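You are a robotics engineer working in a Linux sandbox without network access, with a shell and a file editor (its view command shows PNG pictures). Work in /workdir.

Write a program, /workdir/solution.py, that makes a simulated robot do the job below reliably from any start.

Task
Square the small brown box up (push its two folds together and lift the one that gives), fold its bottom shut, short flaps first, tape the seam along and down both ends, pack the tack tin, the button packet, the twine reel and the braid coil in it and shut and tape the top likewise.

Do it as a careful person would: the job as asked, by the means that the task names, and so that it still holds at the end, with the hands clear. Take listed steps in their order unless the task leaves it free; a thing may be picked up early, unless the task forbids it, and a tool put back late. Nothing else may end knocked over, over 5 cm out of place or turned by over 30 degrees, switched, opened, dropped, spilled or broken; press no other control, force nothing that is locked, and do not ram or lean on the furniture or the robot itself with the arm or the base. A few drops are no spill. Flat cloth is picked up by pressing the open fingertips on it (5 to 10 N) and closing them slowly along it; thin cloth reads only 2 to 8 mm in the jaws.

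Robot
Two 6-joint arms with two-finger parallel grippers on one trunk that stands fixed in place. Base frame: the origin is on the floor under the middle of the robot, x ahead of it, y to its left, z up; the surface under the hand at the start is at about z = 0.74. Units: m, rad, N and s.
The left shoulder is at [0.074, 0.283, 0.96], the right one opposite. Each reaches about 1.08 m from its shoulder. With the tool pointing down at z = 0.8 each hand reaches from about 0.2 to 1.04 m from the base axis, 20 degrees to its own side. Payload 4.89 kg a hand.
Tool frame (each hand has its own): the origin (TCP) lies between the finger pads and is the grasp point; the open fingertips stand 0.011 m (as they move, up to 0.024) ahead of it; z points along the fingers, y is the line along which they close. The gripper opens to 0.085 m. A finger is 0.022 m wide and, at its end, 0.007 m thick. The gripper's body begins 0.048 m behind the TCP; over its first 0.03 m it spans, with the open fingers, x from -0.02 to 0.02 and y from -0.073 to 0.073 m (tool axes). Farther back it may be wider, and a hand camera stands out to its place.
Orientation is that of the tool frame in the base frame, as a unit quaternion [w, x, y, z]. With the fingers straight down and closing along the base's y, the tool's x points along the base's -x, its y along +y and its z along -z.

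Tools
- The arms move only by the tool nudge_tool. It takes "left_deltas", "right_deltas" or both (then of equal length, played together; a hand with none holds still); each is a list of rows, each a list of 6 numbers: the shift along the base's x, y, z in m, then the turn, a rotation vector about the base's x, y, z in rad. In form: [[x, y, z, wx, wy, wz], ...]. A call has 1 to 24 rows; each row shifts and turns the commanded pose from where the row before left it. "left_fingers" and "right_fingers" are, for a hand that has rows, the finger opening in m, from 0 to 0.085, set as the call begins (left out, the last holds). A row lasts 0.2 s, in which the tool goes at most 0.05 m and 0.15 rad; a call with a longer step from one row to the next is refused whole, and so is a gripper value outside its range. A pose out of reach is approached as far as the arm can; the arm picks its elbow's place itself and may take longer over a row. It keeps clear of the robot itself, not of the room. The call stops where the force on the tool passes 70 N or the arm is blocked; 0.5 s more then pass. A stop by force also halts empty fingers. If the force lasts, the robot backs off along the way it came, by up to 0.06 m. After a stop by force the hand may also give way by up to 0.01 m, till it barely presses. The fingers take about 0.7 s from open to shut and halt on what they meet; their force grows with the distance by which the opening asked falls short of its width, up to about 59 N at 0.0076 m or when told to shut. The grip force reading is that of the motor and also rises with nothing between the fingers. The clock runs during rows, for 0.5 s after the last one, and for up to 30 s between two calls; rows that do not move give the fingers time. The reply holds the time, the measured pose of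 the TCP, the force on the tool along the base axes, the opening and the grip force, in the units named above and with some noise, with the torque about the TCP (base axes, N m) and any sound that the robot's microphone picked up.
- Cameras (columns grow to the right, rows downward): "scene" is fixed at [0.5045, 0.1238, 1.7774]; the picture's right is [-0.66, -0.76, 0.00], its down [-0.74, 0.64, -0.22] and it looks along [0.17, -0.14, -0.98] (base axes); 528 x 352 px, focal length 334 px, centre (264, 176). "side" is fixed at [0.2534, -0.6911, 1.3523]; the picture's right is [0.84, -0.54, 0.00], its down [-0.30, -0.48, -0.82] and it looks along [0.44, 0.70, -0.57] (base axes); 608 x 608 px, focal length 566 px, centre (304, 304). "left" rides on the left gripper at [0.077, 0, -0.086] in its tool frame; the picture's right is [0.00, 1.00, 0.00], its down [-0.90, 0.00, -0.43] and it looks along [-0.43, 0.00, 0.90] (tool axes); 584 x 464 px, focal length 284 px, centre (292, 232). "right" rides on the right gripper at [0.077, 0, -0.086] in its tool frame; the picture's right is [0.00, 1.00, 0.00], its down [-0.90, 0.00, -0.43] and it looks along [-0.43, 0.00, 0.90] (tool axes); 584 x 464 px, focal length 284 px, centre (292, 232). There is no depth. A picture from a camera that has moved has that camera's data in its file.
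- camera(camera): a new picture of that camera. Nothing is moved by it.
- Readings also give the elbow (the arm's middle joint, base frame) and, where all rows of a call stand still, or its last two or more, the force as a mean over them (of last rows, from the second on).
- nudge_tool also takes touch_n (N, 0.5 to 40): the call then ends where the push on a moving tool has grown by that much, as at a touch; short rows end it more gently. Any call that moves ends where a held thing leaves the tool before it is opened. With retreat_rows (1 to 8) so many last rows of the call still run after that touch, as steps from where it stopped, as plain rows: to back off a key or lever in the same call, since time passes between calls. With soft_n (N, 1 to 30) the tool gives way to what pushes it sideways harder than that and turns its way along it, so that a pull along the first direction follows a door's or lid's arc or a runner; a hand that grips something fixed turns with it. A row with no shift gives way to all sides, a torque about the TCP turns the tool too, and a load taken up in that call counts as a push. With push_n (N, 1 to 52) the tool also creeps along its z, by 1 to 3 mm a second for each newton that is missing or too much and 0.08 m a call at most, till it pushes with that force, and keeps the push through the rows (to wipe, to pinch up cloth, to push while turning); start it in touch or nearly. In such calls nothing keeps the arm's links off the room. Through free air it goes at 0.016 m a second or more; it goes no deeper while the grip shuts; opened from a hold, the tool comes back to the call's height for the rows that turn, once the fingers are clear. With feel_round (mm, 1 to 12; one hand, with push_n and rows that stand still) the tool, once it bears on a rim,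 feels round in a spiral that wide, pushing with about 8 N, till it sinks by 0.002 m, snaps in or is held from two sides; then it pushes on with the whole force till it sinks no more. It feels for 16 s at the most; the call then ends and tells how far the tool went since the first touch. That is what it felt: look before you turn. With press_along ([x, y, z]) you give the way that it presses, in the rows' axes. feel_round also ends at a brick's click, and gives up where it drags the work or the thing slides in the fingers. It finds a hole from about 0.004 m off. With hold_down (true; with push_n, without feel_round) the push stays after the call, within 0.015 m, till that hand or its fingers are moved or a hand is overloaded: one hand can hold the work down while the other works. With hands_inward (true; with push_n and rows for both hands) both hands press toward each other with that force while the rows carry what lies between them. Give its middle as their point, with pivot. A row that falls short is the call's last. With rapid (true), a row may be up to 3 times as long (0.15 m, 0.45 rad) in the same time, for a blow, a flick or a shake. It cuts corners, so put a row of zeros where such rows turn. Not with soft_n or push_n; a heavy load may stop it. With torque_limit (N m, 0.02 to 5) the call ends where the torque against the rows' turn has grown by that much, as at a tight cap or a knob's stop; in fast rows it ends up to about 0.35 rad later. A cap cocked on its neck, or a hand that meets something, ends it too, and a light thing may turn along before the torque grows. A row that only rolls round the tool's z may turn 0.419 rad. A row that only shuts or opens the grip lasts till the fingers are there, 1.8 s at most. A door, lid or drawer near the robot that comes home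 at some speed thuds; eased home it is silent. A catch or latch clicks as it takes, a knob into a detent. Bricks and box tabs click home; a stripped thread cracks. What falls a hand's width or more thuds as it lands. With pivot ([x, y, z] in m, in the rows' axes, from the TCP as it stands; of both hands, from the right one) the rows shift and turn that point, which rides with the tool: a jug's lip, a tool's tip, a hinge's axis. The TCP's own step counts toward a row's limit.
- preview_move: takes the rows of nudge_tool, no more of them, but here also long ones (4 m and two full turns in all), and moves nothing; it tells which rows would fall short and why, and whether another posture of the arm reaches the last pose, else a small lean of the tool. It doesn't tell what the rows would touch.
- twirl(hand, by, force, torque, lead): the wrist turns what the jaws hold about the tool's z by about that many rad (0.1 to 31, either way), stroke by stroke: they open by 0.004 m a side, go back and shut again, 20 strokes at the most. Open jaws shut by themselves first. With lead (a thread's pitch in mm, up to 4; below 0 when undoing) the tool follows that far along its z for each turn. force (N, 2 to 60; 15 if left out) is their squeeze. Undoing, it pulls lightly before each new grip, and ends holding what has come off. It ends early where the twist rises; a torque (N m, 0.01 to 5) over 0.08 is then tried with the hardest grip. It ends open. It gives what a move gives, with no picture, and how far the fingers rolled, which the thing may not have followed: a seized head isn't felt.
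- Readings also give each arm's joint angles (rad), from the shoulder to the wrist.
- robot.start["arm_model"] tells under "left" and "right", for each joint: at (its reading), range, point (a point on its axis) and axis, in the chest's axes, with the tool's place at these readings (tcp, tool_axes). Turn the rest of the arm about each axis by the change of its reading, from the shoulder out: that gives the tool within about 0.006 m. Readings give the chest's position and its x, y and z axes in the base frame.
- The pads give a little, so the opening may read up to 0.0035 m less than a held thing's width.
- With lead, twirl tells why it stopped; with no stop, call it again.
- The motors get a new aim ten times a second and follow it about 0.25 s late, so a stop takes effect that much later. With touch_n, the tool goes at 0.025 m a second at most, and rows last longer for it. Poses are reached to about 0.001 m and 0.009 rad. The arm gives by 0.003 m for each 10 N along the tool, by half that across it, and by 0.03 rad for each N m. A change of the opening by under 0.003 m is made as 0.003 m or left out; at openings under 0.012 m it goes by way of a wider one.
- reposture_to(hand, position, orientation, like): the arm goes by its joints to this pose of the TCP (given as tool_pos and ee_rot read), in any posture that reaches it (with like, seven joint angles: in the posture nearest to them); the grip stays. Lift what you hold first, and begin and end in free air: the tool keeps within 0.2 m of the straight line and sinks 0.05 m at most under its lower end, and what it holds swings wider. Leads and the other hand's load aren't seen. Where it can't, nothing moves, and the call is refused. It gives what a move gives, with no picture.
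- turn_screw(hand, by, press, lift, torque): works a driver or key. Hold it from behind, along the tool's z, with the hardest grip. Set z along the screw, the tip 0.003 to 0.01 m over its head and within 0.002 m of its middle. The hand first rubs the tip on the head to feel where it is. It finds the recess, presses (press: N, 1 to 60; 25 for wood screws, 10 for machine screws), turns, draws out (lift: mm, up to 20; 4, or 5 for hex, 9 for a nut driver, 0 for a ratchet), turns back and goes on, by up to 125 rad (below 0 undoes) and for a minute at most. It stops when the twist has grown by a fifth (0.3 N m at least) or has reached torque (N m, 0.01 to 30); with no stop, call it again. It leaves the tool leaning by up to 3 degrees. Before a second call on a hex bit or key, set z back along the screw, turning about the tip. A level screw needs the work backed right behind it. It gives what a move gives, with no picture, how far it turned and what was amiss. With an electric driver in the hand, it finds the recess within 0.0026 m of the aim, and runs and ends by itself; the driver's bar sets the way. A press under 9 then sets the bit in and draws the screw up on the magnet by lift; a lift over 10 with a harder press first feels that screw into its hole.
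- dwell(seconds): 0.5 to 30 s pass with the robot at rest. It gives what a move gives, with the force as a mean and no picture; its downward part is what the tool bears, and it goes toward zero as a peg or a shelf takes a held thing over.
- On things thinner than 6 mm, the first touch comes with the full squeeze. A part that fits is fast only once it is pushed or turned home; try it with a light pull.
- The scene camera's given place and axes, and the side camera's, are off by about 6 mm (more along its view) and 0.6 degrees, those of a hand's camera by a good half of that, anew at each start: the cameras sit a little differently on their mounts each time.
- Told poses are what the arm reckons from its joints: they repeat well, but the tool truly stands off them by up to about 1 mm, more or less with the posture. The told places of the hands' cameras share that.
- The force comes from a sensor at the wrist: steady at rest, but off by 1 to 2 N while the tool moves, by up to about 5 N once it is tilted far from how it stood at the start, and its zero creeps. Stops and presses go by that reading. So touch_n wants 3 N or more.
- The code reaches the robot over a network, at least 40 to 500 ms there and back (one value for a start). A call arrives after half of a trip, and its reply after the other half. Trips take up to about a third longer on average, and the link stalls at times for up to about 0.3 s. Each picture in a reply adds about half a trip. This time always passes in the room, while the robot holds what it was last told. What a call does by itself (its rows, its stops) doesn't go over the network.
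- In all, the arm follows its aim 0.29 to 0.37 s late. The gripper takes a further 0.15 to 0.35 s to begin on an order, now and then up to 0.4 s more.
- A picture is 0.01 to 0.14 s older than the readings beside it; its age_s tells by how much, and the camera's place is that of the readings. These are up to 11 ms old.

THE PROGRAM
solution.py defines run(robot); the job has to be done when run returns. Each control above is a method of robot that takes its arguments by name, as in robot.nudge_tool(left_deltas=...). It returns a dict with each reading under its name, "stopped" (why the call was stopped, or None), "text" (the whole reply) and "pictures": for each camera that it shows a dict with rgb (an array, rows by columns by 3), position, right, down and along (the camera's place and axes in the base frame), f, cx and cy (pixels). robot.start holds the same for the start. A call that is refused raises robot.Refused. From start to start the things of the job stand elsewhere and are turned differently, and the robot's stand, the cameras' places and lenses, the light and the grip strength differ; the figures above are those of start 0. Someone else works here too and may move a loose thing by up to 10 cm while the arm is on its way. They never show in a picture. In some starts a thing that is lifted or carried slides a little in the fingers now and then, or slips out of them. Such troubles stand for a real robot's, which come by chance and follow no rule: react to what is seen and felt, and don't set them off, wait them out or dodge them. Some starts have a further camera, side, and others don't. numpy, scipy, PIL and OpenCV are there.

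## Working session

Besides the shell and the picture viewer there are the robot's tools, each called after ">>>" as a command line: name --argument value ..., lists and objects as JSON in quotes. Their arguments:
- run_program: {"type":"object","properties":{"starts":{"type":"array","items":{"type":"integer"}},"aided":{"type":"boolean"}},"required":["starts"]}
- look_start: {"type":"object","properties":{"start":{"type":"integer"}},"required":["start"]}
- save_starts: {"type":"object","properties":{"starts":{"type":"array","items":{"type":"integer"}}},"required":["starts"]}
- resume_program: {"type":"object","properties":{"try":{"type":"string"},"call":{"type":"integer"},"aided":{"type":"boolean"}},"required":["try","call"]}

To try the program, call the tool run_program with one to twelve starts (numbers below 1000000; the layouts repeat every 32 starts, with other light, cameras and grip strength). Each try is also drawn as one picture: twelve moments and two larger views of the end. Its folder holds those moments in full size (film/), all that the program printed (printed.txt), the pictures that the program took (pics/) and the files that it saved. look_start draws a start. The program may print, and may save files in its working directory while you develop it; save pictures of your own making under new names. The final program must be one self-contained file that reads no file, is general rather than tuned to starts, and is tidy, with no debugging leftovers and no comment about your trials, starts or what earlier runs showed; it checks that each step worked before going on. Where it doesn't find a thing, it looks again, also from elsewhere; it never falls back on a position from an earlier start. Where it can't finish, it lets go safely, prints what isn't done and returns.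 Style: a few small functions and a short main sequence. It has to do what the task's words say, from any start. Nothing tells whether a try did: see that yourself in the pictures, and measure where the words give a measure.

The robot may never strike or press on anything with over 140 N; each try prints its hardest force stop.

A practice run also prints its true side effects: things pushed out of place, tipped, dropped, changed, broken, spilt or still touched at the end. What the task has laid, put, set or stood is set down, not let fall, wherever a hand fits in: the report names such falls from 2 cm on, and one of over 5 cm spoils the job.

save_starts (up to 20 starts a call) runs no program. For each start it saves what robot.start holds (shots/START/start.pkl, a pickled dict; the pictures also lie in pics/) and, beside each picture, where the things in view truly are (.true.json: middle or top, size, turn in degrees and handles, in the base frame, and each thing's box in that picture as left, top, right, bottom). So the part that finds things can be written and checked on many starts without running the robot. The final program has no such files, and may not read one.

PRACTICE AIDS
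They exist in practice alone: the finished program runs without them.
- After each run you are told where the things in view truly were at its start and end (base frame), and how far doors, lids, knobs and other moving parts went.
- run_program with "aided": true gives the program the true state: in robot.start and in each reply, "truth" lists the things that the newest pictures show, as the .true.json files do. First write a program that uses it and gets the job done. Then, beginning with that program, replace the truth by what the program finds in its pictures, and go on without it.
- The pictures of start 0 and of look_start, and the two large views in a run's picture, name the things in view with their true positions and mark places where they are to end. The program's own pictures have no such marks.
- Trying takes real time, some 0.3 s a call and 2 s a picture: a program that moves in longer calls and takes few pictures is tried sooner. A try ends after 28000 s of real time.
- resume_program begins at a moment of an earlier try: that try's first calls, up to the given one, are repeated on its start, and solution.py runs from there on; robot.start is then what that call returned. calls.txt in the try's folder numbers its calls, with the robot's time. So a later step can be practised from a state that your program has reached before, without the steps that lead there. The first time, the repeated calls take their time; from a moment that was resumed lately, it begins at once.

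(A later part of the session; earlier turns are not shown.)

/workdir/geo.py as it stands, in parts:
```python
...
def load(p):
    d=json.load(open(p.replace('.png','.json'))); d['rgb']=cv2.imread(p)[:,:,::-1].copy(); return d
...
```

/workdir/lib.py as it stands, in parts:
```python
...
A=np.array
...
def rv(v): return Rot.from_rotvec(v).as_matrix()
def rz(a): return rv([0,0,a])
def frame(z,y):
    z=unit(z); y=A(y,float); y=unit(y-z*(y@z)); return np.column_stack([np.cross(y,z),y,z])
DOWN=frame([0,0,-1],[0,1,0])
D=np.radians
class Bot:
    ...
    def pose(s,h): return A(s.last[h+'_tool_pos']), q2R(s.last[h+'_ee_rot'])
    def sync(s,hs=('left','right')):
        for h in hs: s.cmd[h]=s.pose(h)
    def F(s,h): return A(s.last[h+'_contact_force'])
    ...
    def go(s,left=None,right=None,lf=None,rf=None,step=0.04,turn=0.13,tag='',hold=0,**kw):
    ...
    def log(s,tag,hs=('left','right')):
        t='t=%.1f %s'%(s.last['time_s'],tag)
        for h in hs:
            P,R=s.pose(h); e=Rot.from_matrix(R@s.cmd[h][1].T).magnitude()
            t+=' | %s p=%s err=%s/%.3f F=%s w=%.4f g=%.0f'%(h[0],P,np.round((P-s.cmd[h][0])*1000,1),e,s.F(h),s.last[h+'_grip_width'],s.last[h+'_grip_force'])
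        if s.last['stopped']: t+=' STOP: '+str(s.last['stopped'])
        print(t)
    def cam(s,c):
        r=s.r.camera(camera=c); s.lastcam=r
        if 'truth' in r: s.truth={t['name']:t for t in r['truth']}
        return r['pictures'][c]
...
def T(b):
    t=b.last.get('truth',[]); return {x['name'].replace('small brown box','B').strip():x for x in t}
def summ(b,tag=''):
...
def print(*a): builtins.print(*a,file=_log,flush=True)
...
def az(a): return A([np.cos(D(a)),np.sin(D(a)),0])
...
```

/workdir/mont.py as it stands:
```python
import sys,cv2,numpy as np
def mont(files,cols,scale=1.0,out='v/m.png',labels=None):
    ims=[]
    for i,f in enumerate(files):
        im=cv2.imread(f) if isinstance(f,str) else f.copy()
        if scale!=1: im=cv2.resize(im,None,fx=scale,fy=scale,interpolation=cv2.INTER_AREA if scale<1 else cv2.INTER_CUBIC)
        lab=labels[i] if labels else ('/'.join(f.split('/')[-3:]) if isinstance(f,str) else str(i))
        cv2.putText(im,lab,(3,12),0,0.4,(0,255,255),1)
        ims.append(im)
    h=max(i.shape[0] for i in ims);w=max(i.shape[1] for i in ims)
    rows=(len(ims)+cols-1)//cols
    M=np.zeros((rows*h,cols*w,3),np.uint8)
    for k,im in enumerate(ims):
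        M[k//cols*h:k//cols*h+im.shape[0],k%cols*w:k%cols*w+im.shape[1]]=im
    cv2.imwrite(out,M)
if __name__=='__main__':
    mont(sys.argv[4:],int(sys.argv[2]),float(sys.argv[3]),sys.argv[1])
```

```bash
cd /workdir; sed -E 's/ (lb|lt|kt|kb|fb|ft|rt|rb)=-?0\.[0-9]//g; s/\| in .*//; s/ w=0.0504 g=[0-9]//g' runs/007_start5/log.txt | cut -c1-220 | tail -22; python3 -c "
import json
for t in json.load(open('shots/5/pics/000_scene.true.json')):
    if 'wall' in t['name'] or t['name']=='small brown box' or 'bottom' in t['name']: print({k:v for k,v in t.items() if k not in('box',)})
" | cut -c1-420
```

```text
t=10.8  | l p=[ 0.726  -0.099   0.7688] err=[1.  9.  0.3]/0.023 F=[-1.5 23.8  2.9] | r p=[ 0.7252 -0.4605  0.7695] err=[ 0.2 -8.5  1. ]/0.021 F=[  0.4 -25.4  -0.2]
   TR   lw=2.0 kw=178.0 | B [0.726, -0.21, 0.748] yaw -90.0 tilt 0 
t=12.2  | l p=[ 0.7267 -0.0994  0.7685] err=[ 1.7 10.6  0. ]/0.028 F=[-1.7 29.7  3.9] | r p=[ 0.726  -0.4605  0.7698] err=[  1.  -10.5   1.3]/0.027 F=[  0.5 -32.2   0.3]
   TR   lw=2.0 kw=178.0 | B [0.727, -0.21, 0.748] yaw -90.0 tilt 0 
t=13.5  | l p=[ 0.727  -0.0995  0.7685] err=[ 2.  12.5  0. ]/0.031 F=[-2.3 34.2  4.3] | r p=[ 0.7254 -0.4604  0.7704] err=[  0.4 -12.4   1.9]/0.030 F=[  0.9 -36.4   0.7]
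   TR   lw=2.5 kw=177.5 | B [0.727, -0.21, 0.748] yaw -90.0 tilt 0 
t=14.9  | l p=[ 0.7277 -0.0995  0.7685] err=[ 2.7 14.5  0. ]/0.037 F=[-2.9 39.9  4.5] | r p=[ 0.7262 -0.4601  0.7711] err=[  1.2 -14.1   2.6]/0.035 F=[  1.4 -39.3   0.7]
   TR   lw=2.8 kw=177.2 | B [0.728, -0.21, 0.748] yaw -90.0 tilt 0 
t=16.2  | l p=[ 0.7278 -0.0996  0.7685] err=[ 2.8 16.4  0. ]/0.043 F=[-1.7 44.4  5.3] | r p=[ 0.7261 -0.46    0.7712] err=[  1.1 -16.    2.7]/0.038 F=[  1.  -45.1   0.2]
   TR   lw=2.8 kw=177.2 | B [0.728, -0.21, 0.748] yaw -90.0 tilt 0 
t=17.6  | r p=[ 0.7259 -0.4599  0.7735] err=[  0.9 -16.1   3. ]/0.041 F=[  0.2 -45.4   0.9]
   TR   lw=3.7 kw=176.3 | B [0.728, -0.21, 0.748] yaw -90.0 tilt 0 
t=19.0  | r p=[ 0.7261 -0.4597  0.7755] err=[  1.1 -16.1   3. ]/0.041 F=[  1.4 -44.4   1.3]
   TR   lw=4.6 kw=175.4 | B [0.728, -0.21, 0.748] yaw -90.0 tilt 0 
t=20.3  | r p=[ 0.7258 -0.4596  0.7776] err=[  0.8 -16.2   3.1]/0.041 F=[  1.1 -44.8   1.9]
   TR   lw=5.5 kw=174.6 | B [0.728, -0.21, 0.748] yaw -90.0 tilt 0 
t=21.7  | r p=[ 0.7259 -0.4594  0.7799] err=[  0.9 -16.2   3.4]/0.041 F=[  0.9 -45.    2.2]
   TR   lw=6.4 kw=173.6 | B [0.728, -0.21, 0.748] yaw -90.0 tilt 0 
t=23.1  | r p=[ 0.7261 -0.4589  0.7825] err=[  1.1 -15.9   4. ]/0.039 F=[  0.7 -44.7   3.1]
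   TR   lw=7.5 kw=172.5 | B [0.728, -0.21, 0.748] yaw -90.0 tilt 0 
t=24.4  | r p=[ 0.7259 -0.4585  0.7843] err=[  0.9 -15.7   3.8]/0.039 F=[  0.5 -44.    3.8]
   TR   lw=8.3 kw=171.7 | B [0.728, -0.21, 0.748] yaw -90.0 tilt 0 Traceback (most recent call last):
  File "<string>", line 4, in <module>
    if 'wall' in t['name'] or t['name']=='small brown box' or 'bottom' in t['name']: print({k:v for k,v in t.items() if k not in('box',)})
                 ~^^^^^^^^
TypeError: string indices must be integers, not 'str'
```

```bash
cd /workdir; cat > solution.py <<'EOF'
import sys,os
sys.path.insert(0,'/workdir')
from lib import *
def run(robot):
    b=Bot(robot); b.log=lambda *a:0
    z0=0.746
    def paddle(s,y,z,l):
        R=frame([0,-s*np.sin(D(l)),-np.cos(D(l))],[s,0,0]); return (A([0.725,y,z+max(0,0.022*np.sin(D(l)))])-R@[-0.011,0,0.021],R)
    b.go(left=[paddle(1,-0.1,z0+0.1,0)],right=[paddle(-1,-0.46,z0+0.1,0)],lf=0.05,rf=0.05,hold=1)
    for ll,lr in ((0,0),(0,-8),(5,-8),(-5,-8),(5,0),(0,-16),(0,5)):
        b.go(left=paddle(1,-0.104,z0+0.0015,ll),right=paddle(-1,-0.456,z0+0.0015,lr),hold=1)
        for ov in (0.005,0.009,0.015):
            e=0.006*np.tan(D(max(0,-lr))); el=0.006*np.tan(D(max(0,-ll)))
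            b.go(left=paddle(1,-0.11-ov+el,z0+0.0015,ll),right=paddle(-1,-0.45+ov-e,z0+0.0015,lr),step=0.005,hold=1)
            t0=T(b)['B left wall']['now']
            b.go(right=paddle(-1,-0.45+ov-e,z0+0.0135,lr),step=0.003,hold=1)
            t=T(b); print(ll,lr,ov,'F',b.F('right'),'lw',t0,t['B left wall']['now'],'tilt',t['B']['tilt'],t['B']['centre'],t['B']['yaw'])
            b.go(right=paddle(-1,-0.45+ov-e,z0+0.0015,lr),step=0.004)
            b.go(left=paddle(1,-0.107,z0+0.0015,ll),right=paddle(-1,-0.453,z0+0.0015,lr),step=0.005,hold=1)
EOF
```

```text
(no output)
```

>>> run_program --starts '[5]' --aided true

```text
start 5: the program ran to its end; ended at 155 s after 92 calls; force stops 0; side effects: none; picture: runs/014_start5/film.png
truly, at the start (base frame, m): small brown box middle [0.725, -0.21, 0.748], turned -90.0 degrees; tack tin middle [0.617, 0.068, 0.761], turned 115.0 degrees; small brown box inside top [0.683, -0.21, 0.819], turned -90.0 degrees; button packet middle [0.72, 0.11, 0.761], turned -90.0 degrees; twine reel middle [0.845, 0.021, 0.765], turned 82.0 degrees; braid coil middle [0.867, 0.107, 0.758], turned -62.0 degrees; small brown box back wall middle [0.725, -0.35, 0.757], turned to 178.0 degrees (shut 90.0, open 0.0); small brown box back bottom flap middle [0.641, -0.35, 0.757], turned to 0.0 degrees (shut 90.0, open 0.0); small brown box back top flap middle [0.809, -0.35, 0.757], turned to 0.0 degrees (shut 90.0, open 0.0); packing board middle [0.73, -0.28, 0.743], turned -90.0 degrees; red tape gun middle [0.728, -0.605, 0.775], turned 0.0 degrees; small brown box front bottom flap middle [0.641, -0.21, 0.748], turned to 0.0 degrees (shut 90.0, open 0.0); small brown box left wall middle [0.725, -0.18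, 0.754], turned to 2.0 degrees (shut 90.0, open 0.0); small brown box left bottom flap middle [0.645, -0.18, 0.754], turned to 0.0 degrees (shut 90.0, open 0.0); small brown box front top flap middle [0.809, -0.21, 0.748], turned to 0.0 degrees (shut 90.0, open 0.0); small brown box left top flap middle [0.805, -0.18, 0.754], turned to 0.0 degrees (shut 90.0, open 0.0)
truly, at the end (base frame, m): small brown box middle [0.728, -0.21, 0.748], turned -90.0 degrees; tack tin middle [0.617, 0.068, 0.761], turned 115.0 degrees; small brown box inside top [0.686, -0.21, 0.819], turned -90.0 degrees; button packet middle [0.72, 0.11, 0.761], turned -90.0 degrees; twine reel middle [0.845, 0.021, 0.765], turned 82.0 degrees; braid coil middle [0.867, 0.107, 0.758], turned -62.0 degrees; small brown box left wall middle [0.728, -0.18, 0.754], turned to 2.0 degrees (shut 90.0, open 0.0); small brown box right wall middle [0.728, -0.38, 0.75], turned to 2.0 degrees (shut 90.0, open 0.0); small brown box left bottom flap middle [0.648, -0.18, 0.754], turned to 0.0 degrees (shut 90.0, open 0.0); small brown box back wall middle [0.728, -0.35, 0.757], turned to 178.0 degrees (shut 90.0, open 0.0); small brown box right bottom flap middle [0.648, -0.38, 0.75], turned to -0.0 degrees (shut 90.0, open 0.0); small brown box left top flap middle [0.808, -0.18, 0.754], turned to 0.0 degrees (shut 90.0, open 0.0); small brown box right top flap middle [0.808, -0.38, 0.75], turned to -0.0 degrees (shut 90.0, open 0.0); red tape gun middle [0.729, -0.605, 0.775], turned 0.0 degrees; small brown box front bottom flap middle [0.644, -0.21, 0.748], turned to 0.0 degrees (shut 90.0, open 0.0); small brown box back bottom flap middle [0.644, -0.35, 0.757], turned to 0.0 degrees (shut 90.0,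 open 0.0)
truly, parts that move: small brown box back wall turns from 90 (shut) to 0 (open) degrees: 178 at the start, 172.1 to 178 on the way, 178 at the end; small brown box back bottom flap turns from 90 (shut) to 0 (open) degrees: 0 at the start, 0 to 0 on the way, 0 at the end; small brown box back top flap turns from 90 (shut) to 0 (open) degrees: 0 at the start, 0 to 0 on the way, 0 at the end; small brown box front bottom flap turns from 90 (shut) to 0 (open) degrees: 0 at the start, 0 to 0 on the way, 0 at the end; small brown box left wall turns from 90 (shut) to 0 (open) degrees: 2 at the start, 2 to 7.9 on the way, 2 at the end; small brown box left bottom flap turns from 90 (shut) to 0 (open) degrees: 0 at the start, 0 to 0 on the way, 0 at the end; small brown box front top flap turns from 90 (shut) to 0 (open) degrees: 0 at the start, 0 to 0 on the way, 0 at the end; small brown box left top flap turns from 90 (shut) to 0 (open) degrees: 0 at the start, 0 to 0 on the way, 0 at the end
```

```bash
cd /workdir; cat runs/014_start5/log.txt
```

```text
0 0 0.005 F [  0.1 -16.   -0.2] lw 2.0 2.0 tilt 2 [0.726, -0.21, 0.751] -90.0
0 0 0.009 F [  0.2 -24.5  -0.4] lw 2.0 2.0 tilt 2 [0.727, -0.21, 0.752] -90.0
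0 0 0.015 F [ -0.6 -37.9   2.5] lw 2.5 7.9 tilt 0 [0.727, -0.21, 0.748] -90.0
0 -8 0.005 F [ -0.2 -14.7  -0.4] lw 2.0 2.0 tilt 2 [0.726, -0.21, 0.751] -90.0
0 -8 0.009 F [ -0.1 -23.2   0.3] lw 2.0 7.1 tilt 0 [0.726, -0.21, 0.748] -90.0
0 -8 0.015 F [  0.6 -38.6   4.1] lw 2.4 7.6 tilt 0 [0.728, -0.21, 0.748] -90.0
5 -8 0.005 F [  0.2 -14.4  -0.2] lw 2.0 2.1 tilt 2 [0.726, -0.21, 0.751] -90.0
5 -8 0.009 F [ -0.1 -23.3   0.4] lw 2.0 2.1 tilt 2 [0.726, -0.21, 0.751] -90.0
5 -8 0.015 F [  0.9 -37.7   1.1] lw 2.0 2.1 tilt 2 [0.728, -0.209, 0.751] -91.0
-5 -8 0.005 F [ -0.2 -15.4  -0.6] lw 2.0 2.0 tilt 2 [0.726, -0.21, 0.751] -90.0
-5 -8 0.009 F [  0.6 -23.5   0.1] lw 2.0 2.0 tilt 2 [0.727, -0.21, 0.751] -90.0
-5 -8 0.015 F [  0.5 -38.2   3.2] lw 2.6 7.9 tilt 0 [0.729, -0.21, 0.748] -90.0
5 0 0.005 F [ -0.1 -14.8  -0.9] lw 2.0 2.0 tilt 2 [0.727, -0.21, 0.751] -90.0
5 0 0.009 F [ -0.1 -23.9   0.5] lw 2.0 2.0 tilt 2 [0.728, -0.21, 0.751] -90.0
5 0 0.015 F [ -0.1 -38.4   0. ] lw 2.0 2.1 tilt 2 [0.728, -0.209, 0.752] -90.0
0 -16 0.005 F [ -0.6 -16.8   0.7] lw 2.0 2.0 tilt 2 [0.728, -0.209, 0.751] -90.0
0 -16 0.009 F [  0.2 -23.7   0.7] lw 2.0 7.3 tilt 0 [0.728, -0.21, 0.748] -90.0
0 -16 0.015 F [ -0.9 -40.2   3.4] lw 2.0 7.7 tilt 0 [0.729, -0.209, 0.748] -90.0
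0 5 0.005 F [  0.3 -15.7  -0.9] lw 2.0 2.0 tilt 2 [0.729, -0.21, 0.751] -90.0
0 5 0.009 F [  0.4 -25.1  -0.3] lw 2.0 2.0 tilt 2 [0.729, -0.21, 0.752] -90.0
0 5 0.015 F [  0.5 -41.9   1. ] lw 2.0 2.0 tilt 2 [0.73, -0.21, 0.752] -90.0
```

```bash
cd /workdir; cat > solution.py <<'EOF'
import sys,os
sys.path.insert(0,'/workdir')
from lib import *
def run(robot):
    b=Bot(robot)
    z0=0.746; x=0.725; yl=-0.11; hy=-0.31
    def paddle(s,y,z,l):
        R=frame([0,-s*np.sin(D(l)),-np.cos(D(l))],[s,0,0]); return (A([x,y,z+max(0,0.022*np.sin(D(l)))])-R@[-0.011,0,0.021],R)
    def fold(a): a=D(a); return hy-0.14*np.cos(a)-0.004*np.sin(a),z0+0.0015+0.14*np.sin(a)-0.002*(1-np.cos(a))
    def hook(a,dy=0,dz=0):
        R=rv([D(15),0,0])@DOWN; y,z=fold(a)
        return (A([x,y+dy,z+dz])-R@[0,-0.0425,0.011],R)
    def rp(a,pre):
        y,z=fold(a); return paddle(-1,y+pre,z,np.interp(a,[0,20,50],[-10,-10,0]))
    b.go(left=[paddle(1,yl+0.008,z0+0.1,-2),paddle(1,yl+0.008,z0+0.0015,-2)],right=[paddle(-1,-0.46,z0+0.1,-10),rp(0,-0.01)],lf=0.05,rf=0.05,hold=1)
    pre=0.016
    b.go(left=paddle(1,yl-pre,z0+0.0015,-2),right=rp(0,pre),step=0.005,hold=1); summ(b)
    a0=0
    for a1,k in ((8,1),(20,0.7),(35,0.3),(50,0.1)):
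        b.go(left=paddle(1,yl-pre*k+0.004*np.sin(D(a1)),z0+0.0015,-2),right=[rp(a,pre*k) for a in np.linspace(a0,a1,5)[1:]],tag=str(a1)); a0=a1; summ(b)
    b.go(left=[paddle(1,yl+0.003,z0+0.0015,l) for l in (10,20,30,35)]); summ(b)
    b.go(right=[rp(a,0.002) for a in np.linspace(50,92,8)[1:]],hold=1); summ(b)
    b.go(right=[rp(a,0) for a in np.linspace(92,36,8)[1:]]+[rp(36,-0.02)],hold=1); summ(b)
    b.go(right=[hook(38,-0.02,0.06),hook(38,-0.015,-0.002)],rf=0.085,hold=1); summ(b)
    b.go(right=[hook(a) for a in np.linspace(38,90,9)],hold=1); summ(b)
    b.go(right=hook(90,-0.003,-0.012),push_n=9,press_along=[0,0,-1],hold_down=True,hold=8); summ(b); print(b.last['text'][-300:])
    b.go(left=[paddle(1,yl+0.03,z0+0.0015,35)],step=0.005,hold=5); summ(b); b.log('')
    b.go(left=[paddle(1,yl+0.04,z0+0.05,35),paddle(1,yl+0.2,z0+0.22,0)]); summ(b); b.log('')
    b.sync(); p,R=b.pose('right'); p=p-[0,0,0.002]
    arc=lambda a:(p+[0,-0.14*np.cos(D(a)),0.14*(np.sin(D(a))-1)],R)
    a0=90
    for a1 in (100,115,130,145):
        b.go(right=[arc(a) for a in np.linspace(a0,a1,5)[1:]],hold=2,tag=str(a1)); a0=a1; summ(b)
    b.cam('side')
    for a1 in (130,115,100):
        b.go(right=[(arc(a)[0]+[0,0,0.004],R) for a in np.linspace(a0,a1,5)[1:]],hold=2,tag=str(a1)); a0=a1; summ(b)
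    b.go(right=(arc(100)[0]+[0,-0.03,0.03],R),hold=2); summ(b)
    b.go(right=(arc(100)[0]+[0,-0.08,0.12],R),hold=12); summ(b)
    b.cam('side')
EOF
cat > lg.sh <<'EOF'
#!/bin/bash
# compact log of the newest run (or of $1)
d=${1:-$(ls -d /workdir/runs/* | tail -1)}
sed -E 's/ (lb|lt|kt|kb|fb|ft|rt|rb)=-?0\.[0-9]//g; s/\| in .*//; s/ w=0.0(50|85)[0-9] g=[0-9]//g; s/ +/ /g; s/stopped in row ([0-9]+) \((left|right) hand\): the force on the tool changed.*/touch r\1/' $d/log.txt | cut -c1-${W:-240}
EOF
chmod +x lg.sh
```

```text
(no output)
```

>>> run_program --starts '[5]' --aided true

```text
start 5: the program ran to its end; ended at 53 s after 25 calls; force stops 0; side effects: none; picture: runs/015_start5/film.png
truly, at the start (base frame, m): small brown box middle [0.725, -0.21, 0.748], turned -90.0 degrees; tack tin middle [0.617, 0.068, 0.761], turned 115.0 degrees; small brown box inside top [0.683, -0.21, 0.819], turned -90.0 degrees; button packet middle [0.72, 0.11, 0.761], turned -90.0 degrees; twine reel middle [0.845, 0.021, 0.765], turned 82.0 degrees; braid coil middle [0.867, 0.107, 0.758], turned -62.0 degrees; small brown box back wall middle [0.725, -0.35, 0.757], turned to 178.0 degrees (shut 90.0, open 0.0); small brown box back bottom flap middle [0.641, -0.35, 0.757], turned to 0.0 degrees (shut 90.0, open 0.0); small brown box back top flap middle [0.809, -0.35, 0.757], turned to 0.0 degrees (shut 90.0, open 0.0); packing board middle [0.73, -0.28, 0.743], turned -90.0 degrees; red tape gun middle [0.728, -0.605, 0.775], turned 0.0 degrees; small brown box front bottom flap middle [0.641, -0.21, 0.748], turned to 0.0 degrees (shut 90.0, open 0.0); small brown box left wall middle [0.725, -0.18, 0.754], turned to 2.0 degrees (shut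 90.0, open 0.0); small brown box left bottom flap middle [0.645, -0.18, 0.754], turned to 0.0 degrees (shut 90.0, open 0.0); small brown box front top flap middle [0.809, -0.21, 0.748], turned to 0.0 degrees (shut 90.0, open 0.0); small brown box left top flap middle [0.805, -0.18, 0.754], turned to 0.0 degrees (shut 90.0, open 0.0)
truly, at the end (base frame, m): small brown box middle [0.725, -0.202, 0.748], turned -90.0 degrees; tack tin middle [0.617, 0.068, 0.761], turned 115.0 degrees; small brown box inside top [0.683, -0.202, 0.819], turned -90.0 degrees; button packet middle [0.72, 0.11, 0.761], turned -90.0 degrees; twine reel middle [0.845, 0.021, 0.765], turned 82.0 degrees; braid coil middle [0.867, 0.107, 0.758], turned -62.0 degrees; small brown box back wall middle [0.725, -0.338, 0.783], turned to 167.1 degrees (shut 90.0, open 0.0); small brown box back top flap middle [0.809, -0.338, 0.783], turned to 0.0 degrees (shut 90.0, open 0.0); small brown box back bottom flap middle [0.641, -0.338, 0.783], turned to 0.0 degrees (shut 90.0, open 0.0); small brown box right top flap middle [0.805, -0.37, 0.763], turned to -0.0 degrees (shut 90.0, open 0.0); packing board middle [0.73, -0.28, 0.743], turned -90.0 degrees; small brown box left wall middle [0.725, -0.17, 0.767], turned to 12.9 degrees (shut 90.0, open 0.0); small brown box front top flap middle [0.809, -0.202, 0.748], turned to 0.0 degrees (shut 90.0, open 0.0); small brown box front bottom flap middle [0.641, -0.202, 0.748], turned to 0.0 degrees (shut 90.0, open 0.0); small brown box left top flap middle [0.805, -0.17, 0.767], turned to 0.0 degrees (shut 90.0, open 0.0); small brown box left bottom flap middle [0.645, -0.17, 0.767], turned to 0.0 degrees (shut 90.0, open 0.0)
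truly, parts that move: small brown box back wall turns from 90 (shut) to 0 (open) degrees: 178 at the start, 84.6 to 178 on the way, 167.1 at the end; small brown box back bottom flap turns from 90 (shut) to 0 (open) degrees: 0 at the start, 0 to 0 on the way, 0 at the end; small brown box back top flap turns from 90 (shut) to 0 (open) degrees: 0 at the start, 0 to 0 on the way, 0 at the end; small brown box front bottom flap turns from 90 (shut) to 0 (open) degrees: 0 at the start, 0 to 0.1 on the way, 0 at the end; small brown box left wall turns from 90 (shut) to 0 (open) degrees: 2 at the start, 2 to 95.4 on the way, 12.9 at the end; small brown box left bottom flap turns from 90 (shut) to 0 (open) degrees: 0 at the start, 0 to 0 on the way, 0 at the end; small brown box front top flap turns from 90 (shut) to 0 (open) degrees: 0 at the start, 0 to 0 on the way, 0 at the end; small brown box left top flap turns from 90 (shut) to 0 (open) degrees: 0 at the start, 0 to 0 on the way, 0 at the end
```

```bash
cd /workdir; ./lg.sh
```

```text
t=4.2 | l p=[ 0.725 -0.0916 0.7692] err=[0. 0.1 0.3]/0.003 F=[0.1 0.1 0.3] | r p=[ 0.7252 -0.4664 0.7705] err=[0.2 0.8 0.4]/0.004 F=[-0.4 -0.8 0.7]
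t=6.3 | l p=[ 0.7282 -0.0993 0.7697] err=[ 3.2 16.4 0.8]/0.042 F=[-4.7 45.4 7.7] | r p=[ 0.7257 -0.4567 0.7721] err=[ 0.7 -15.5 2. ]/0.034 F=[ 1.4 -46.5 1.1]
 TR lw=2.7 kw=177.3 | B [0.727, -0.209, 0.748] yaw -90.0 tilt 0 
t=7.9 8 | l p=[ 0.7283 -0.0988 0.7696] err=[ 3.3 16.4 0.7]/0.039 F=[-3.1 45.2 7. ] | r p=[ 0.7256 -0.4542 0.7931] err=[ 0.6 -13.8 3.5]/0.032 F=[ -0.3 -41.3 5.8]
 TR lw=11.3 kw=168.7 | B [0.727, -0.209, 0.748] yaw -90.0 tilt 0 
t=9.4 20 | l p=[ 0.7277 -0.0991 0.7693] err=[ 2.7 10.5 0.4]/0.023 F=[ 1. 28. 4.3] | r p=[ 0.726 -0.4465 0.8216] err=[ 1. -7.6 3.7]/0.024 F=[ -0.4 -22.8 7.1]
 TR lw=23.6 kw=156.4 | B [0.727, -0.21, 0.748] yaw -90.0 tilt 0 
t=11.0 35 | l p=[ 0.7257 -0.0993 0.7694] err=[0.7 2.9 0.5]/0.007 F=[0.4 7.7 0.1] | r p=[ 0.7257 -0.433 0.8514] err=[ 0.7 -1.7 2.1]/0.006 F=[ 0.6 -8.7 2.7]
 TR lw=38.0 kw=142.0 | B [0.726, -0.211, 0.748] yaw -90.0 tilt 0 
t=12.6 50 | l p=[ 0.7251 -0.0971 0.7687] err=[ 0.1 1.2 -0.2]/0.005 F=[-0.5 3.8 -0.5] | r p=[ 0.7255 -0.4125 0.8756] err=[ 0.5 -0. 0.6]/0.007 F=[ 0.5 -4.4 0.8]
 TR lw=49.9 kw=130.1 | B [0.725, -0.21, 0.749] yaw -90.0 tilt 1 
t=14.7 | l p=[ 0.7248 -0.0854 0.7712] err=[-0.2 0.5 0.2]/0.002 F=[ 1.2 1. -2.3]
 TR lw=50.8 kw=129.2 | B [0.725, -0.206, 0.756] yaw -90.0 tilt 2 
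t=17.1 | r p=[ 0.7249 -0.3178 0.9072] err=[-0.1 0.3 0.9]/0.006 F=[ 0.6 -2.4 0.2]
 TR lw=95.4 kw=84.6 | B [0.725, -0.207, 0.755] yaw -90.0 tilt 4 
t=19.6 | r p=[ 0.7251 -0.4548 0.8511] err=[ 0.1 0.1 -0.1]/0.003 F=[-0.2 0.1 0.1]
 TR lw=38.0 kw=142.0 | B [0.725, -0.207, 0.753] yaw -90.0 tilt 3 
t=23.6 | r p=[ 0.7257 -0.3985 0.8535] err=[0.7 1.1 0.6]/0.006 F=[-0.3 0.1 -0.6]
 TR kw=142.2 lw=37.8 | B [0.725, -0.208, 0.752] yaw -90.0 tilt 2 
t=26.4 | r p=[ 0.725 -0.2752 0.9074] err=[0. 0.6 0.3]/0.006 F=[-0.4 -0.2 0. ]
 TR lw=37.5 kw=142.5 | B [0.725, -0.208, 0.748] yaw -90.0 tilt 0 
t=28.9 | r p=[ 0.7254 -0.2778 0.8631] err=[ 0.4 1. -32. ]/0.006 F=[-0.3 0.3 0.2]
 TR kw=142.5 lw=37.5 | B [0.725, -0.208, 0.748] yaw -90.0 tilt 0 
ght_grip_force: 0.1
right_joint angles: [-0.082, 0.576, 0.0, 1.581, 2.129, 1.309, -0.086]
right_elbow: [0.2911, -0.4319, 1.3171]
right joints allow a turn about the tool's z of: [3.142, -2.967]
chest position: [-0.0001, -0.0001, 0.9599]
chest axes: [[1.0, 0.0, 0.0], [0.0, 1.0, 0.0], [0.0, 0.0, 1.0]]
t=31.9 | l p=[ 0.7248 -0.0586 0.7708] err=[-0.2 0.3 -0.2]/0.002 F=[ 0.8 -1.2 -1.2]
 TR kw=149.4 lw=30.6 | B [0.725, -0.208, 0.748] yaw -90.0 tilt 0 
t=31.9 | l p=[ 0.7248 -0.0586 0.7708] err=[-0.2 0.3 -0.2]/0.002 F=[ 0.8 -1.2 -1.2] | r p=[ 0.7253 -0.2781 0.8475] err=[ 0.3 0.7 -47.6]/0.006 F=[0.1 0. 0.1]
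t=34.2 | l p=[0.7244 0.1016 0.9878] err=[-0.6 0.6 0.8]/0.006 F=[ 0. -0.2 -0.2]
 TR kw=149.4 lw=30.6 | B [0.725, -0.208, 0.748] yaw -90.0 tilt 0 
t=34.2 | l p=[0.7244 0.1016 0.9878] err=[-0.6 0.6 0.8]/0.006 F=[ 0. -0.2 -0.2] | r p=[ 0.7253 -0.2781 0.8476] err=[ 0.3 0.7 -47.5]/0.006 F=[ 0.2 0.6 -0.1]
t=36.2 100 | r p=[ 0.7255 -0.2536 0.8441] err=[0.2 0.2 0.6]/0.000 F=[-0.3 -0.2 -0.3]
 TR kw=151.0 lw=29.0 | B [0.725, -0.207, 0.748] yaw -90.0 tilt 0 
t=38.1 115 | r p=[ 0.7248 -0.2186 0.8328] err=[-0.5 0.3 0.3]/0.000 F=[-0.1 -0.1 0.2]
 TR lw=23.9 kw=156.1 | B [0.725, -0.205, 0.748] yaw -90.0 tilt 0 
t=40.1 130 | r p=[ 0.7251 -0.1885 0.8134] err=[-0.2 -0.4 0.6]/0.000 F=[ 0.3 -0.4 0.5]
 TR lw=15.8 kw=164.2 | B [0.725, -0.202, 0.748] yaw -90.0 tilt 0 
t=42.1 145 | r p=[ 0.7252 -0.1635 0.7861] err=[-0.1 -0.1 0.2]/0.000 F=[ 0.3 -0.2 0.3]
 TR lw=5.5 kw=174.5 | B [0.725, -0.202, 0.748] yaw -90.0 tilt 0 
t=44.2 130 | r p=[ 0.7254 -0.1877 0.8171] err=[0.1 0.4 0.3]/0.000 F=[0.2 0. 0. ]
 TR lw=12.9 kw=167.1 | B [0.725, -0.202, 0.748] yaw -90.0 tilt 0 
t=46.2 115 | r p=[ 0.7249 -0.2189 0.8366] err=[-0.4 0. 0.1]/0.000 F=[-0.1 0. -0.8]
 TR lw=12.9 kw=167.1 | B [0.725, -0.202, 0.748] yaw -90.0 tilt 0 
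t=48.1 100 | r p=[ 0.7255 -0.2535 0.8476] err=[0.2 0.3 0.1]/0.000 F=[ 0.3 0. -0.8]
 TR kw=167.1 lw=12.9 | B [0.725, -0.202, 0.748] yaw -90.0 tilt 0 
t=49.5 | r p=[ 0.7256 -0.2835 0.8743] err=[0.3 0.3 0.8]/0.004 F=[-0.3 -0.6 -0.5]
 TR kw=167.1 lw=12.9 | B [0.725, -0.202, 0.748] yaw -90.0 tilt 0 
t=53.2 | r p=[ 0.7255 -0.3338 0.964 ] err=[ 0.2 -0. 0.5]/0.004 F=[ 0. 0.4 -0.3]
 TR kw=167.1 lw=12.9 | B [0.725, -0.202, 0.748] yaw -90.0 tilt 0 
```

```bash
cd /workdir; python3 - <<'EOF'
s=open('solution.py').read()
i=s.index("    b.go(left=[paddle(1,yl+0.008"); j=s.index("    b.go(right=[hook(38,-0.02")
s=s[:i]+s[j:]
s=s.replace("rv([D(15),0,0])","rv([D(25),0,0])").replace("y+dy,z+dz])-R@[0,-0.0425","y+dy+0.005,z+dz-0.013])-R@[0,-0.0425")
s=s.replace("hook(90,-0.003,-0.012),push_n","hook(90,-0.006,-0.014),step=0.005,hold=1);b.go(right=(None,None),push_n")
s=s.replace("; print(b.last['text'][-300:])","")
open('solution.py','w').write(s)
EOF
head -9 runs/015_start5/calls.txt | tail -2
```

```text
8 17.1 s nudge_tool
9 19.6 s nudge_tool
```

>>> resume_program --try "runs/015_start5" --call 9 --aided true

```text
start 5: the program ran to its end; ended at 55 s after 17 calls; force stops 0; side effects: none; picture: runs/016_start5/film.png
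truly, at the start (base frame, m): small brown box middle [0.725, -0.21, 0.748], turned -90.0 degrees; tack tin middle [0.617, 0.068, 0.761], turned 115.0 degrees; small brown box inside top [0.683, -0.21, 0.819], turned -90.0 degrees; button packet middle [0.72, 0.11, 0.761], turned -90.0 degrees; twine reel middle [0.845, 0.021, 0.765], turned 82.0 degrees; braid coil middle [0.867, 0.107, 0.758], turned -62.0 degrees; small brown box back wall middle [0.725, -0.35, 0.757], turned to 178.0 degrees (shut 90.0, open 0.0); small brown box back bottom flap middle [0.641, -0.35, 0.757], turned to 0.0 degrees (shut 90.0, open 0.0); small brown box back top flap middle [0.809, -0.35, 0.757], turned to 0.0 degrees (shut 90.0, open 0.0); packing board middle [0.73, -0.28, 0.743], turned -90.0 degrees; red tape gun middle [0.728, -0.605, 0.775], turned 0.0 degrees; small brown box front bottom flap middle [0.641, -0.21, 0.748], turned to 0.0 degrees (shut 90.0, open 0.0); small brown box left wall middle [0.725, -0.18, 0.754], turned to 2.0 degrees (shut 90.0, open 0.0); small brown box left bottom flap middle [0.645, -0.18, 0.754], turned to 0.0 degrees (shut 90.0, open 0.0); small brown box front top flap middle [0.809, -0.21, 0.748], turned to 0.0 degrees (shut 90.0, open 0.0); small brown box left top flap middle [0.805, -0.18, 0.754], turned to 0.0 degrees (shut 90.0, open 0.0)
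truly, at the end (base frame, m): small brown box middle [0.726, -0.181, 0.748], turned -90.0 degrees; tack tin middle [0.617, 0.068, 0.761], turned 115.0 degrees; button packet middle [0.72, 0.11, 0.761], turned -90.0 degrees; twine reel middle [0.845, 0.021, 0.765], turned 82.0 degrees; braid coil middle [0.867, 0.107, 0.758], turned -62.0 degrees; small brown box back wall middle [0.726, -0.187, 0.891], turned to 92.8 degrees (shut 90.0, open 0.0); small brown box right wall middle [0.725, -0.286, 0.82], turned to 87.2 degrees (shut 90.0, open 0.0); small brown box back bottom flap middle [0.642, -0.187, 0.891], turned to 0.0 degrees (shut 90.0, open 0.0); small brown box back top flap middle [0.809, -0.187, 0.891], turned to 0.0 degrees (shut 90.0, open 0.0); small brown box right bottom flap middle [0.645, -0.286, 0.819], turned to -0.0 degrees (shut 90.0, open 0.0); small brown box right top flap middle [0.805, -0.286, 0.819], turned to -0.0 degrees (shut 90.0, open 0.0); small brown box left wall middle [0.726, -0.082, 0.82], turned to 87.2 degrees (shut 90.0, open 0.0); small brown box left bottom flap middle [0.646, -0.082, 0.82], turned to 0.0 degrees (shut 90.0, open 0.0); small brown box left top flap middle [0.806, -0.082, 0.82], turned to 0.0 degrees (shut 90.0, open 0.0); packing board middle [0.73, -0.28, 0.743], turned -90.0 degrees; small brown box front bottom flap middle [0.642, -0.181, 0.748], turned to 0.1 degrees (shut 90.0, open 0.0)
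truly, parts that move: small brown box back wall turns from 90 (shut) to 0 (open) degrees: 178 at the start, 45 to 178 on the way, 92.8 at the end; small brown box back bottom flap turns from 90 (shut) to 0 (open) degrees: 0 at the start, 0 to 0 on the way, 0 at the end; small brown box back top flap turns from 90 (shut) to 0 (open) degrees: 0 at the start, 0 to 0 on the way, 0 at the end; small brown box front bottom flap turns from 90 (shut) to 0 (open) degrees: 0 at the start, 0 to 0.1 on the way, 0.1 at the end; small brown box left wall turns from 90 (shut) to 0 (open) degrees: 2 at the start, 2 to 135 on the way, 87.2 at the end; small brown box left bottom flap turns from 90 (shut) to 0 (open) degrees: 0 at the start, 0 to 0 on the way, 0 at the end; small brown box front top flap turns from 90 (shut) to 0 (open) degrees: 0 at the start, 0 to 0.1 on the way, 0.1 at the end; small brown box left top flap turns from 90 (shut) to 0 (open) degrees: 0 at the start, 0 to 0 on the way, 0 at the end
```

```bash
cd /workdir; ./lg.sh
```

```text
t=23.6 | r p=[ 0.7253 -0.3988 0.8466] err=[0.3 0.1 0.4]/0.007 F=[-0.7 -0.1 -1.1]
 TR lw=37.5 kw=142.5 | B [0.725, -0.208, 0.748] yaw -90.0 tilt 0 
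t=26.4 | r p=[ 0.7251 -0.2757 0.9011] err=[ 0.1 -0.6 0.7]/0.004 F=[-0.7 -1.7 1. ]
 TR lw=91.1 kw=88.9 | B [0.725, -0.209, 0.748] yaw -90.0 tilt 0 
t=28.1 | r p=[ 0.7253 -0.2811 0.8875] err=[0.3 0. 1.1]/0.005 F=[ 0. -1.5 0.2]
t=30.7 | r p=[ 0.7256 -0.2814 0.8834] err=[ 0.6 -0.3 -3. ]/0.014 F=[-0.6 -1.6 8.8] w=0.0860 g=0
 TR lw=88.4 kw=91.6 | B [0.725, -0.21, 0.748] yaw -90.0 tilt 0 
t=33.6 | l p=[ 0.7251 -0.0585 0.7712] err=[0.1 0.4 0.2]/0.002 F=[ 1.2 -1.2 -1. ]
 TR kw=91.6 lw=88.4 | B [0.725, -0.209, 0.748] yaw -90.0 tilt 0 
t=33.6 | l p=[ 0.7251 -0.0585 0.7712] err=[0.1 0.4 0.2]/0.002 F=[ 1.2 -1.2 -1. ] | r p=[ 0.7256 -0.2813 0.8834] err=[ 0.6 -0.2 -3. ]/0.014 F=[-0.5 -1. 8.3] w=0.0860 g=0
t=36.2 | l p=[0.7252 0.1012 0.9879] err=[0.2 0.2 0.9]/0.002 F=[ 0.1 -0.7 -0.3]
 TR kw=91.6 lw=88.4 | B [0.725, -0.209, 0.748] yaw -90.0 tilt 0 
t=36.2 | l p=[0.7252 0.1012 0.9879] err=[0.2 0.2 0.9]/0.002 F=[ 0.1 -0.7 -0.3] | r p=[ 0.7256 -0.2813 0.8834] err=[ 0.6 -0.2 -3. ]/0.014 F=[-0.6 -1.4 8.5] w=0.0860 g=0
t=38.1 100 | r p=[ 0.7259 -0.2569 0.8807] err=[0.3 0.1 1.4]/0.009 F=[ 0.4 -0.1 13.2] w=0.0860 g=1
 TR kw=78.6 lw=101.4 | B [0.725, -0.209, 0.748] yaw -90.0 tilt 0 
t=40.1 115 | r p=[ 0.7252 -0.2224 0.8641] err=[-0.4 -0.3 -4.2]/0.016 F=[ 0. -1. 1.]
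 TR kw=58.1 lw=121.9 | B [0.725, -0.207, 0.748] yaw -90.0 tilt 0 
t=42.0 130 | r p=[ 0.7253 -0.1918 0.8452] err=[-0.3 -0.5 -3.4]/0.017 F=[ 0.4 -2.4 2.3] w=0.0860 g=2
 TR kw=45.0 lw=135.0 | B [0.725, -0.191, 0.748] yaw -90.0 tilt 0 
t=44.0 145 | r p=[ 0.7286 -0.176 0.8435] err=[ 3. -9.4 21.8]/0.030 F=[ -5.6 -25.1 54.4] w=0.0868 g=4
 TR kw=45.0 lw=135.0 | B [0.728, -0.175, 0.748] yaw -90.0 tilt 0 
t=45.6 130 | r p=[ 0.7255 -0.1908 0.8483] err=[0. 0. 0.]/0.000 F=[1. 1.1 1.1] STOP: stopped in row 5 (right hand): the held thing left the tool; the commanded pose is now the measured one
 TR rw=131.7 kw=48.3 lw=131.7 | B [0.726, -0.181, 0.748] yaw -90.0 tilt 0 
t=47.6 115 | r p=[ 0.7259 -0.2222 0.8729] err=[ 0.3 -0.1 0.6]/0.002 F=[-0.4 -0.1 -0.4]
 TR rw=112.5 kw=67.5 lw=112.5 | B [0.726, -0.181, 0.748] yaw -90.0 tilt 0 
t=49.5 100 | r p=[ 0.7259 -0.257 0.8836] err=[ 0.3 -0. 0.3]/0.002 F=[-0.1 -0.5 -0.2]
 TR rw=91.7 kw=88.3 lw=91.7 | B [0.726, -0.181, 0.748] yaw -90.0 tilt 0 
t=50.9 | r p=[ 0.7259 -0.2877 0.9093] err=[ 0.3 -0.7 0. ]/0.000 F=[-0.1 0.6 -0.5]
 TR rw=87.2 kw=92.8 lw=87.2 | B [0.726, -0.181, 0.748] yaw -90.0 tilt 0 
t=54.7 | r p=[ 0.7252 -0.3371 0.9991] err=[-0.4 -0.1 -0.2]/0.002 F=[ 0.5 -0.5 -0.5]
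 TR kw=92.8 rw=87.2 lw=87.2 | B [0.726, -0.181, 0.748] yaw -90.0 tilt 0 
```

```bash
cd /workdir
tail -2 runs/016_start5/calls.txt; cat > solution.py <<'EOF'
import sys,os
sys.path.insert(0,'/workdir')
from lib import *
def run(robot):
    b=Bot(robot); summ(b)
    z0=0.746
    g=A([0.726-0.118+0.03,-0.187,0.891])
    R0=frame([1,0,0],[0,0,1]); assert R0[1,0]>0
    b.go(right=[(g+[-0.12,-0.05,0.1],rv([0,0.6,0])@R0),(g+[-0.08,0,0],R0)],rf=0.04,hold=1)
    b.go(right=(g,R0),step=0.02,hold=1); summ(b)
    b.go(rf=0.0,hold=2); summ(b)
    # pivot: far lower edge of the tube
    piv=A([0.726+0.118,-0.187,z0]); arm=g-piv
    def pose(a,up):
        Q=rv([0,D(a),0]); return (piv+[-0.19*a/90,0,up]+Q@arm,Q@R0)
    for a0,a1 in((0,30),(30,60),(60,90)):
        b.go(right=[pose(a,0.004) for a in np.linspace(a0,a1,7)[1:]],hold=1,step=0.02); summ(b)
    b.cam('side')
    p,R=b.cmd['right']; b.go(right=(p+[0,0,0.03],R),hold=3); summ(b); b.cam('side')
    C=A([0.68,-0.25,0]); n=az(45)
    q=C+0.072*n+[0,0,p[2]]
    b.go(right=(q+[0,0,0.03],rz(D(45))@R),hold=1,step=0.02); summ(b)
    b.go(right=(q+[0,0,-0.004],None),hold=1,step=0.01); summ(b)
    b.go(rf=0.04,hold=2); summ(b)
    b.go(right=(q+[0,0,0.12],None)); summ(b); b.cam('side'); b.cam('right')
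    for k,v in T(b).items(): print(k,v['centre'],v['yaw'],v['tilt'],v.get('now'))
EOF
```

```text
25 54.7 s nudge_tool
26 54.8 s camera
```

>>> resume_program --try "runs/016_start5" --call 26 --aided true

```text
start 5: the program crashed; ended at 79 s after 15 calls; force stops 0; side effects: none; picture: runs/017_start5/film.png
truly, at the start (base frame, m): small brown box middle [0.725, -0.21, 0.748], turned -90.0 degrees; tack tin middle [0.617, 0.068, 0.761], turned 115.0 degrees; small brown box inside top [0.683, -0.21, 0.819], turned -90.0 degrees; button packet middle [0.72, 0.11, 0.761], turned -90.0 degrees; twine reel middle [0.845, 0.021, 0.765], turned 82.0 degrees; braid coil middle [0.867, 0.107, 0.758], turned -62.0 degrees; small brown box back wall middle [0.725, -0.35, 0.757], turned to 178.0 degrees (shut 90.0, open 0.0); small brown box back bottom flap middle [0.641, -0.35, 0.757], turned to 0.0 degrees (shut 90.0, open 0.0); small brown box back top flap middle [0.809, -0.35, 0.757], turned to 0.0 degrees (shut 90.0, open 0.0); packing board middle [0.73, -0.28, 0.743], turned -90.0 degrees; red tape gun middle [0.728, -0.605, 0.775], turned 0.0 degrees; small brown box front bottom flap middle [0.641, -0.21, 0.748], turned to 0.0 degrees (shut 90.0, open 0.0); small brown box left wall middle [0.725, -0.18, 0.754], turned to 2.0 degrees (shut 90.0, open 0.0); small brown box left bottom flap middle [0.645, -0.18, 0.754], turned to 0.0 degrees (shut 90.0, open 0.0); small brown box front top flap middle [0.809, -0.21, 0.748], turned to 0.0 degrees (shut 90.0, open 0.0); small brown box left top flap middle [0.805, -0.18, 0.754], turned to 0.0 degrees (shut 90.0, open 0.0)
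truly, at the end (base frame, m): small brown box middle [0.617, -0.292, 0.865], turned -45.0 degrees; tack tin middle [0.617, 0.068, 0.761], turned 115.0 degrees; small brown box inside top [0.668, -0.241, 0.907], turned -45.0 degrees; button packet middle [0.72, 0.11, 0.761], turned -90.0 degrees; twine reel middle [0.845, 0.021, 0.765], turned 82.0 degrees; braid coil middle [0.867, 0.107, 0.758], turned -62.0 degrees; small brown box back bottom flap middle [0.728, -0.2, 0.949], turned to -1.3 degrees (shut 90.0, open 0.0); small brown box right bottom flap middle [0.744, -0.318, 0.945], turned to -0.0 degrees (shut 90.0, open 0.0); small brown box left bottom flap middle [0.6, -0.174, 0.945], turned to 0.0 degrees (shut 90.0, open 0.0); small brown box front bottom flap middle [0.617, -0.292, 0.949], turned to 0.1 degrees (shut 90.0, open 0.0); small brown box back wall middle [0.728, -0.2, 0.865], turned to 95.5 degrees (shut 90.0, open 0.0); small brown box right wall middle [0.744, -0.318, 0.865], turned to 84.5 degrees (shut 90.0, open 0.0); small brown box left wall middle [0.6, -0.174, 0.865], turned to 84.5 degrees (shut 90.0, open 0.0); small brown box back top flap middle [0.728, -0.2, 0.781], turned to 0.1 degrees (shut 90.0, open 0.0); small brown box right top flap middle [0.744, -0.318, 0.785], turned to -0.0 degrees (shut 90.0, open 0.0); small brown box left top flap middle [0.6, -0.174, 0.785], turned to 0.0 degrees (shut 90.0, open 0.0)
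truly, parts that move: small brown box back wall turns from 90 (shut) to 0 (open) degrees: 178 at the start, 45 to 178 on the way, 95.5 at the end; small brown box back bottom flap turns from 90 (shut) to 0 (open) degrees: 0 at the start, -2.2 to 0.6 on the way, -1.3 at the end; small brown box back top flap turns from 90 (shut) to 0 (open) degrees: 0 at the start, 0 to 0.1 on the way, 0.1 at the end; small brown box front bottom flap turns from 90 (shut) to 0 (open) degrees: 0 at the start, 0 to 0.1 on the way, 0.1 at the end; small brown box left wall turns from 90 (shut) to 0 (open) degrees: 2 at the start, 2 to 135 on the way, 84.5 at the end; small brown box left bottom flap turns from 90 (shut) to 0 (open) degrees: 0 at the start, 0 to 0 on the way, 0 at the end; small brown box front top flap turns from 90 (shut) to 0 (open) degrees: 0 at the start, 0 to 0.1 on the way, 0.1 at the end; small brown box left top flap turns from 90 (shut) to 0 (open) degrees: 0 at the start, 0 to 0 on the way, 0 at the end
Traceback (most recent call last):
  File "solution.py", line 26, in run
    for k,v in T(b).items(): print(k,v['centre'],v['yaw'],v['tilt'],v.get('now'))
                                     ~^^^^^^^^^^
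KeyError: 'centre'
```

```bash
cd /workdir; ./lg.sh; d=$(ls -d runs/*|tail -1); python3 mont.py v/a.png 4 0.8 $d/pics/*.png
```

```text
 TR kw=92.8 rw=87.2 lw=87.2 | B [0.726, -0.181, 0.748] yaw -90.0 tilt 0
t=59.2 | r p=[ 0.5562 -0.1902 0.8996] err=[-1.8 -3.2 8.6]/0.051 F=[-2.2 0.3 -1.7] w=0.0400 g=0
t=61.0 | r p=[ 0.6365 -0.1901 0.8995] err=[-1.5 -3.1 8.5]/0.052 F=[-2.4 0.8 -2.2] w=0.0400 g=0
 TR kw=92.8 rw=87.2 lw=87.2 | B [0.726, -0.181, 0.748] yaw -90.0 tilt 0
t=63.0 | r p=[ 0.6365 -0.1902 0.8994] err=[-1.5 -3.2 8.4]/0.050 F=[-2.5 0.7 -2. ] w=0.0036 g=42
 TR kw=92.8 rw=87.2 lw=87.2 | B [0.721, -0.181, 0.752] yaw -90.0 tilt 2
t=65.3 | r p=[ 0.6727 -0.1898 0.9874] err=[-2.1 -2.8 8.8]/0.049 F=[-1.7 0.4 -2.6] w=0.0036 g=42
 TR kw=92.8 rw=87.2 lw=87.2 | B [0.669, -0.18, 0.818] yaw -90.0 tilt 33 
t=67.5 | r p=[ 0.7379 -0.1897 1.0097] err=[-2. -2.7 8.8]/0.044 F=[-1.2 -0.2 -1.6] w=0.0036 g=42
 TR kw=92.8 rw=87.2 lw=87.2 | B [0.653, -0.18, 0.862] yaw -90.0 tilt 62 
t=69.7 | r p=[ 0.7972 -0.1898 0.9647] err=[-1.8 -2.8 8.7]/0.047 F=[-0.4 0.2 -0.9] w=0.0036 g=42
 TR kb=-2.2 kw=92.8 rw=87.2 lw=87.2 | B [0.651, -0.18, 0.875] yaw -90.0 tilt 90 
t=71.5 | r p=[ 0.7977 -0.19 0.9944] err=[-1.3 -3. 8.4]/0.050 F=[-0.3 -0.1 -1.4] w=0.0036 g=42
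 TR kb=-2.2 kw=92.8 rw=87.2 lw=87.2 | B [0.652, -0.181, 0.905] yaw -90.0 tilt 90 
t=74.0 | r p=[ 0.7301 -0.2017 0.9943] err=[-0.8 -2.6 8.3]/0.046 F=[ 0.9 0.3 -0.8] w=0.0036 g=42
 TR kb=-2.2 kw=95.5 rw=84.5 lw=84.5 | B [0.616, -0.292, 0.905] yaw -45.0 tilt 90 
t=75.7 | r p=[ 0.7299 -0.2021 0.9602] err=[-1. -3. 8.2]/0.046 F=[-0.1 -0.9 -1.1] w=0.0036 g=42
 TR kb=-2.2 kw=95.5 rw=84.5 lw=84.5 | B [0.615, -0.292, 0.87] yaw -45.0 tilt 90 
t=77.5 | r p=[ 0.7299 -0.2021 0.9602] err=[-1. -3. 8.2]/0.046 F=[ 0.4 -0.6 0. ] w=0.0400 g=0
 TR kb=-1.3 kw=95.5 rw=84.5 lw=84.5 | B [0.617, -0.292, 0.865] yaw -45.0 tilt 90 
t=79.1 | r p=[ 0.7298 -0.202 1.0848] err=[-1.1 -2.9 8.8]/0.046 F=[-0.3 -0.3 -0.6] w=0.0400 g=0
 TR kb=-1.3 kw=95.5 rw=84.5 lw=84.5 | B [0.617, -0.292, 0.865] yaw -45.0 tilt 90 
B [0.617, -0.292, 0.865] -45.0 90 None
tack tin [0.617, 0.068, 0.761] 115.0 0 None
```

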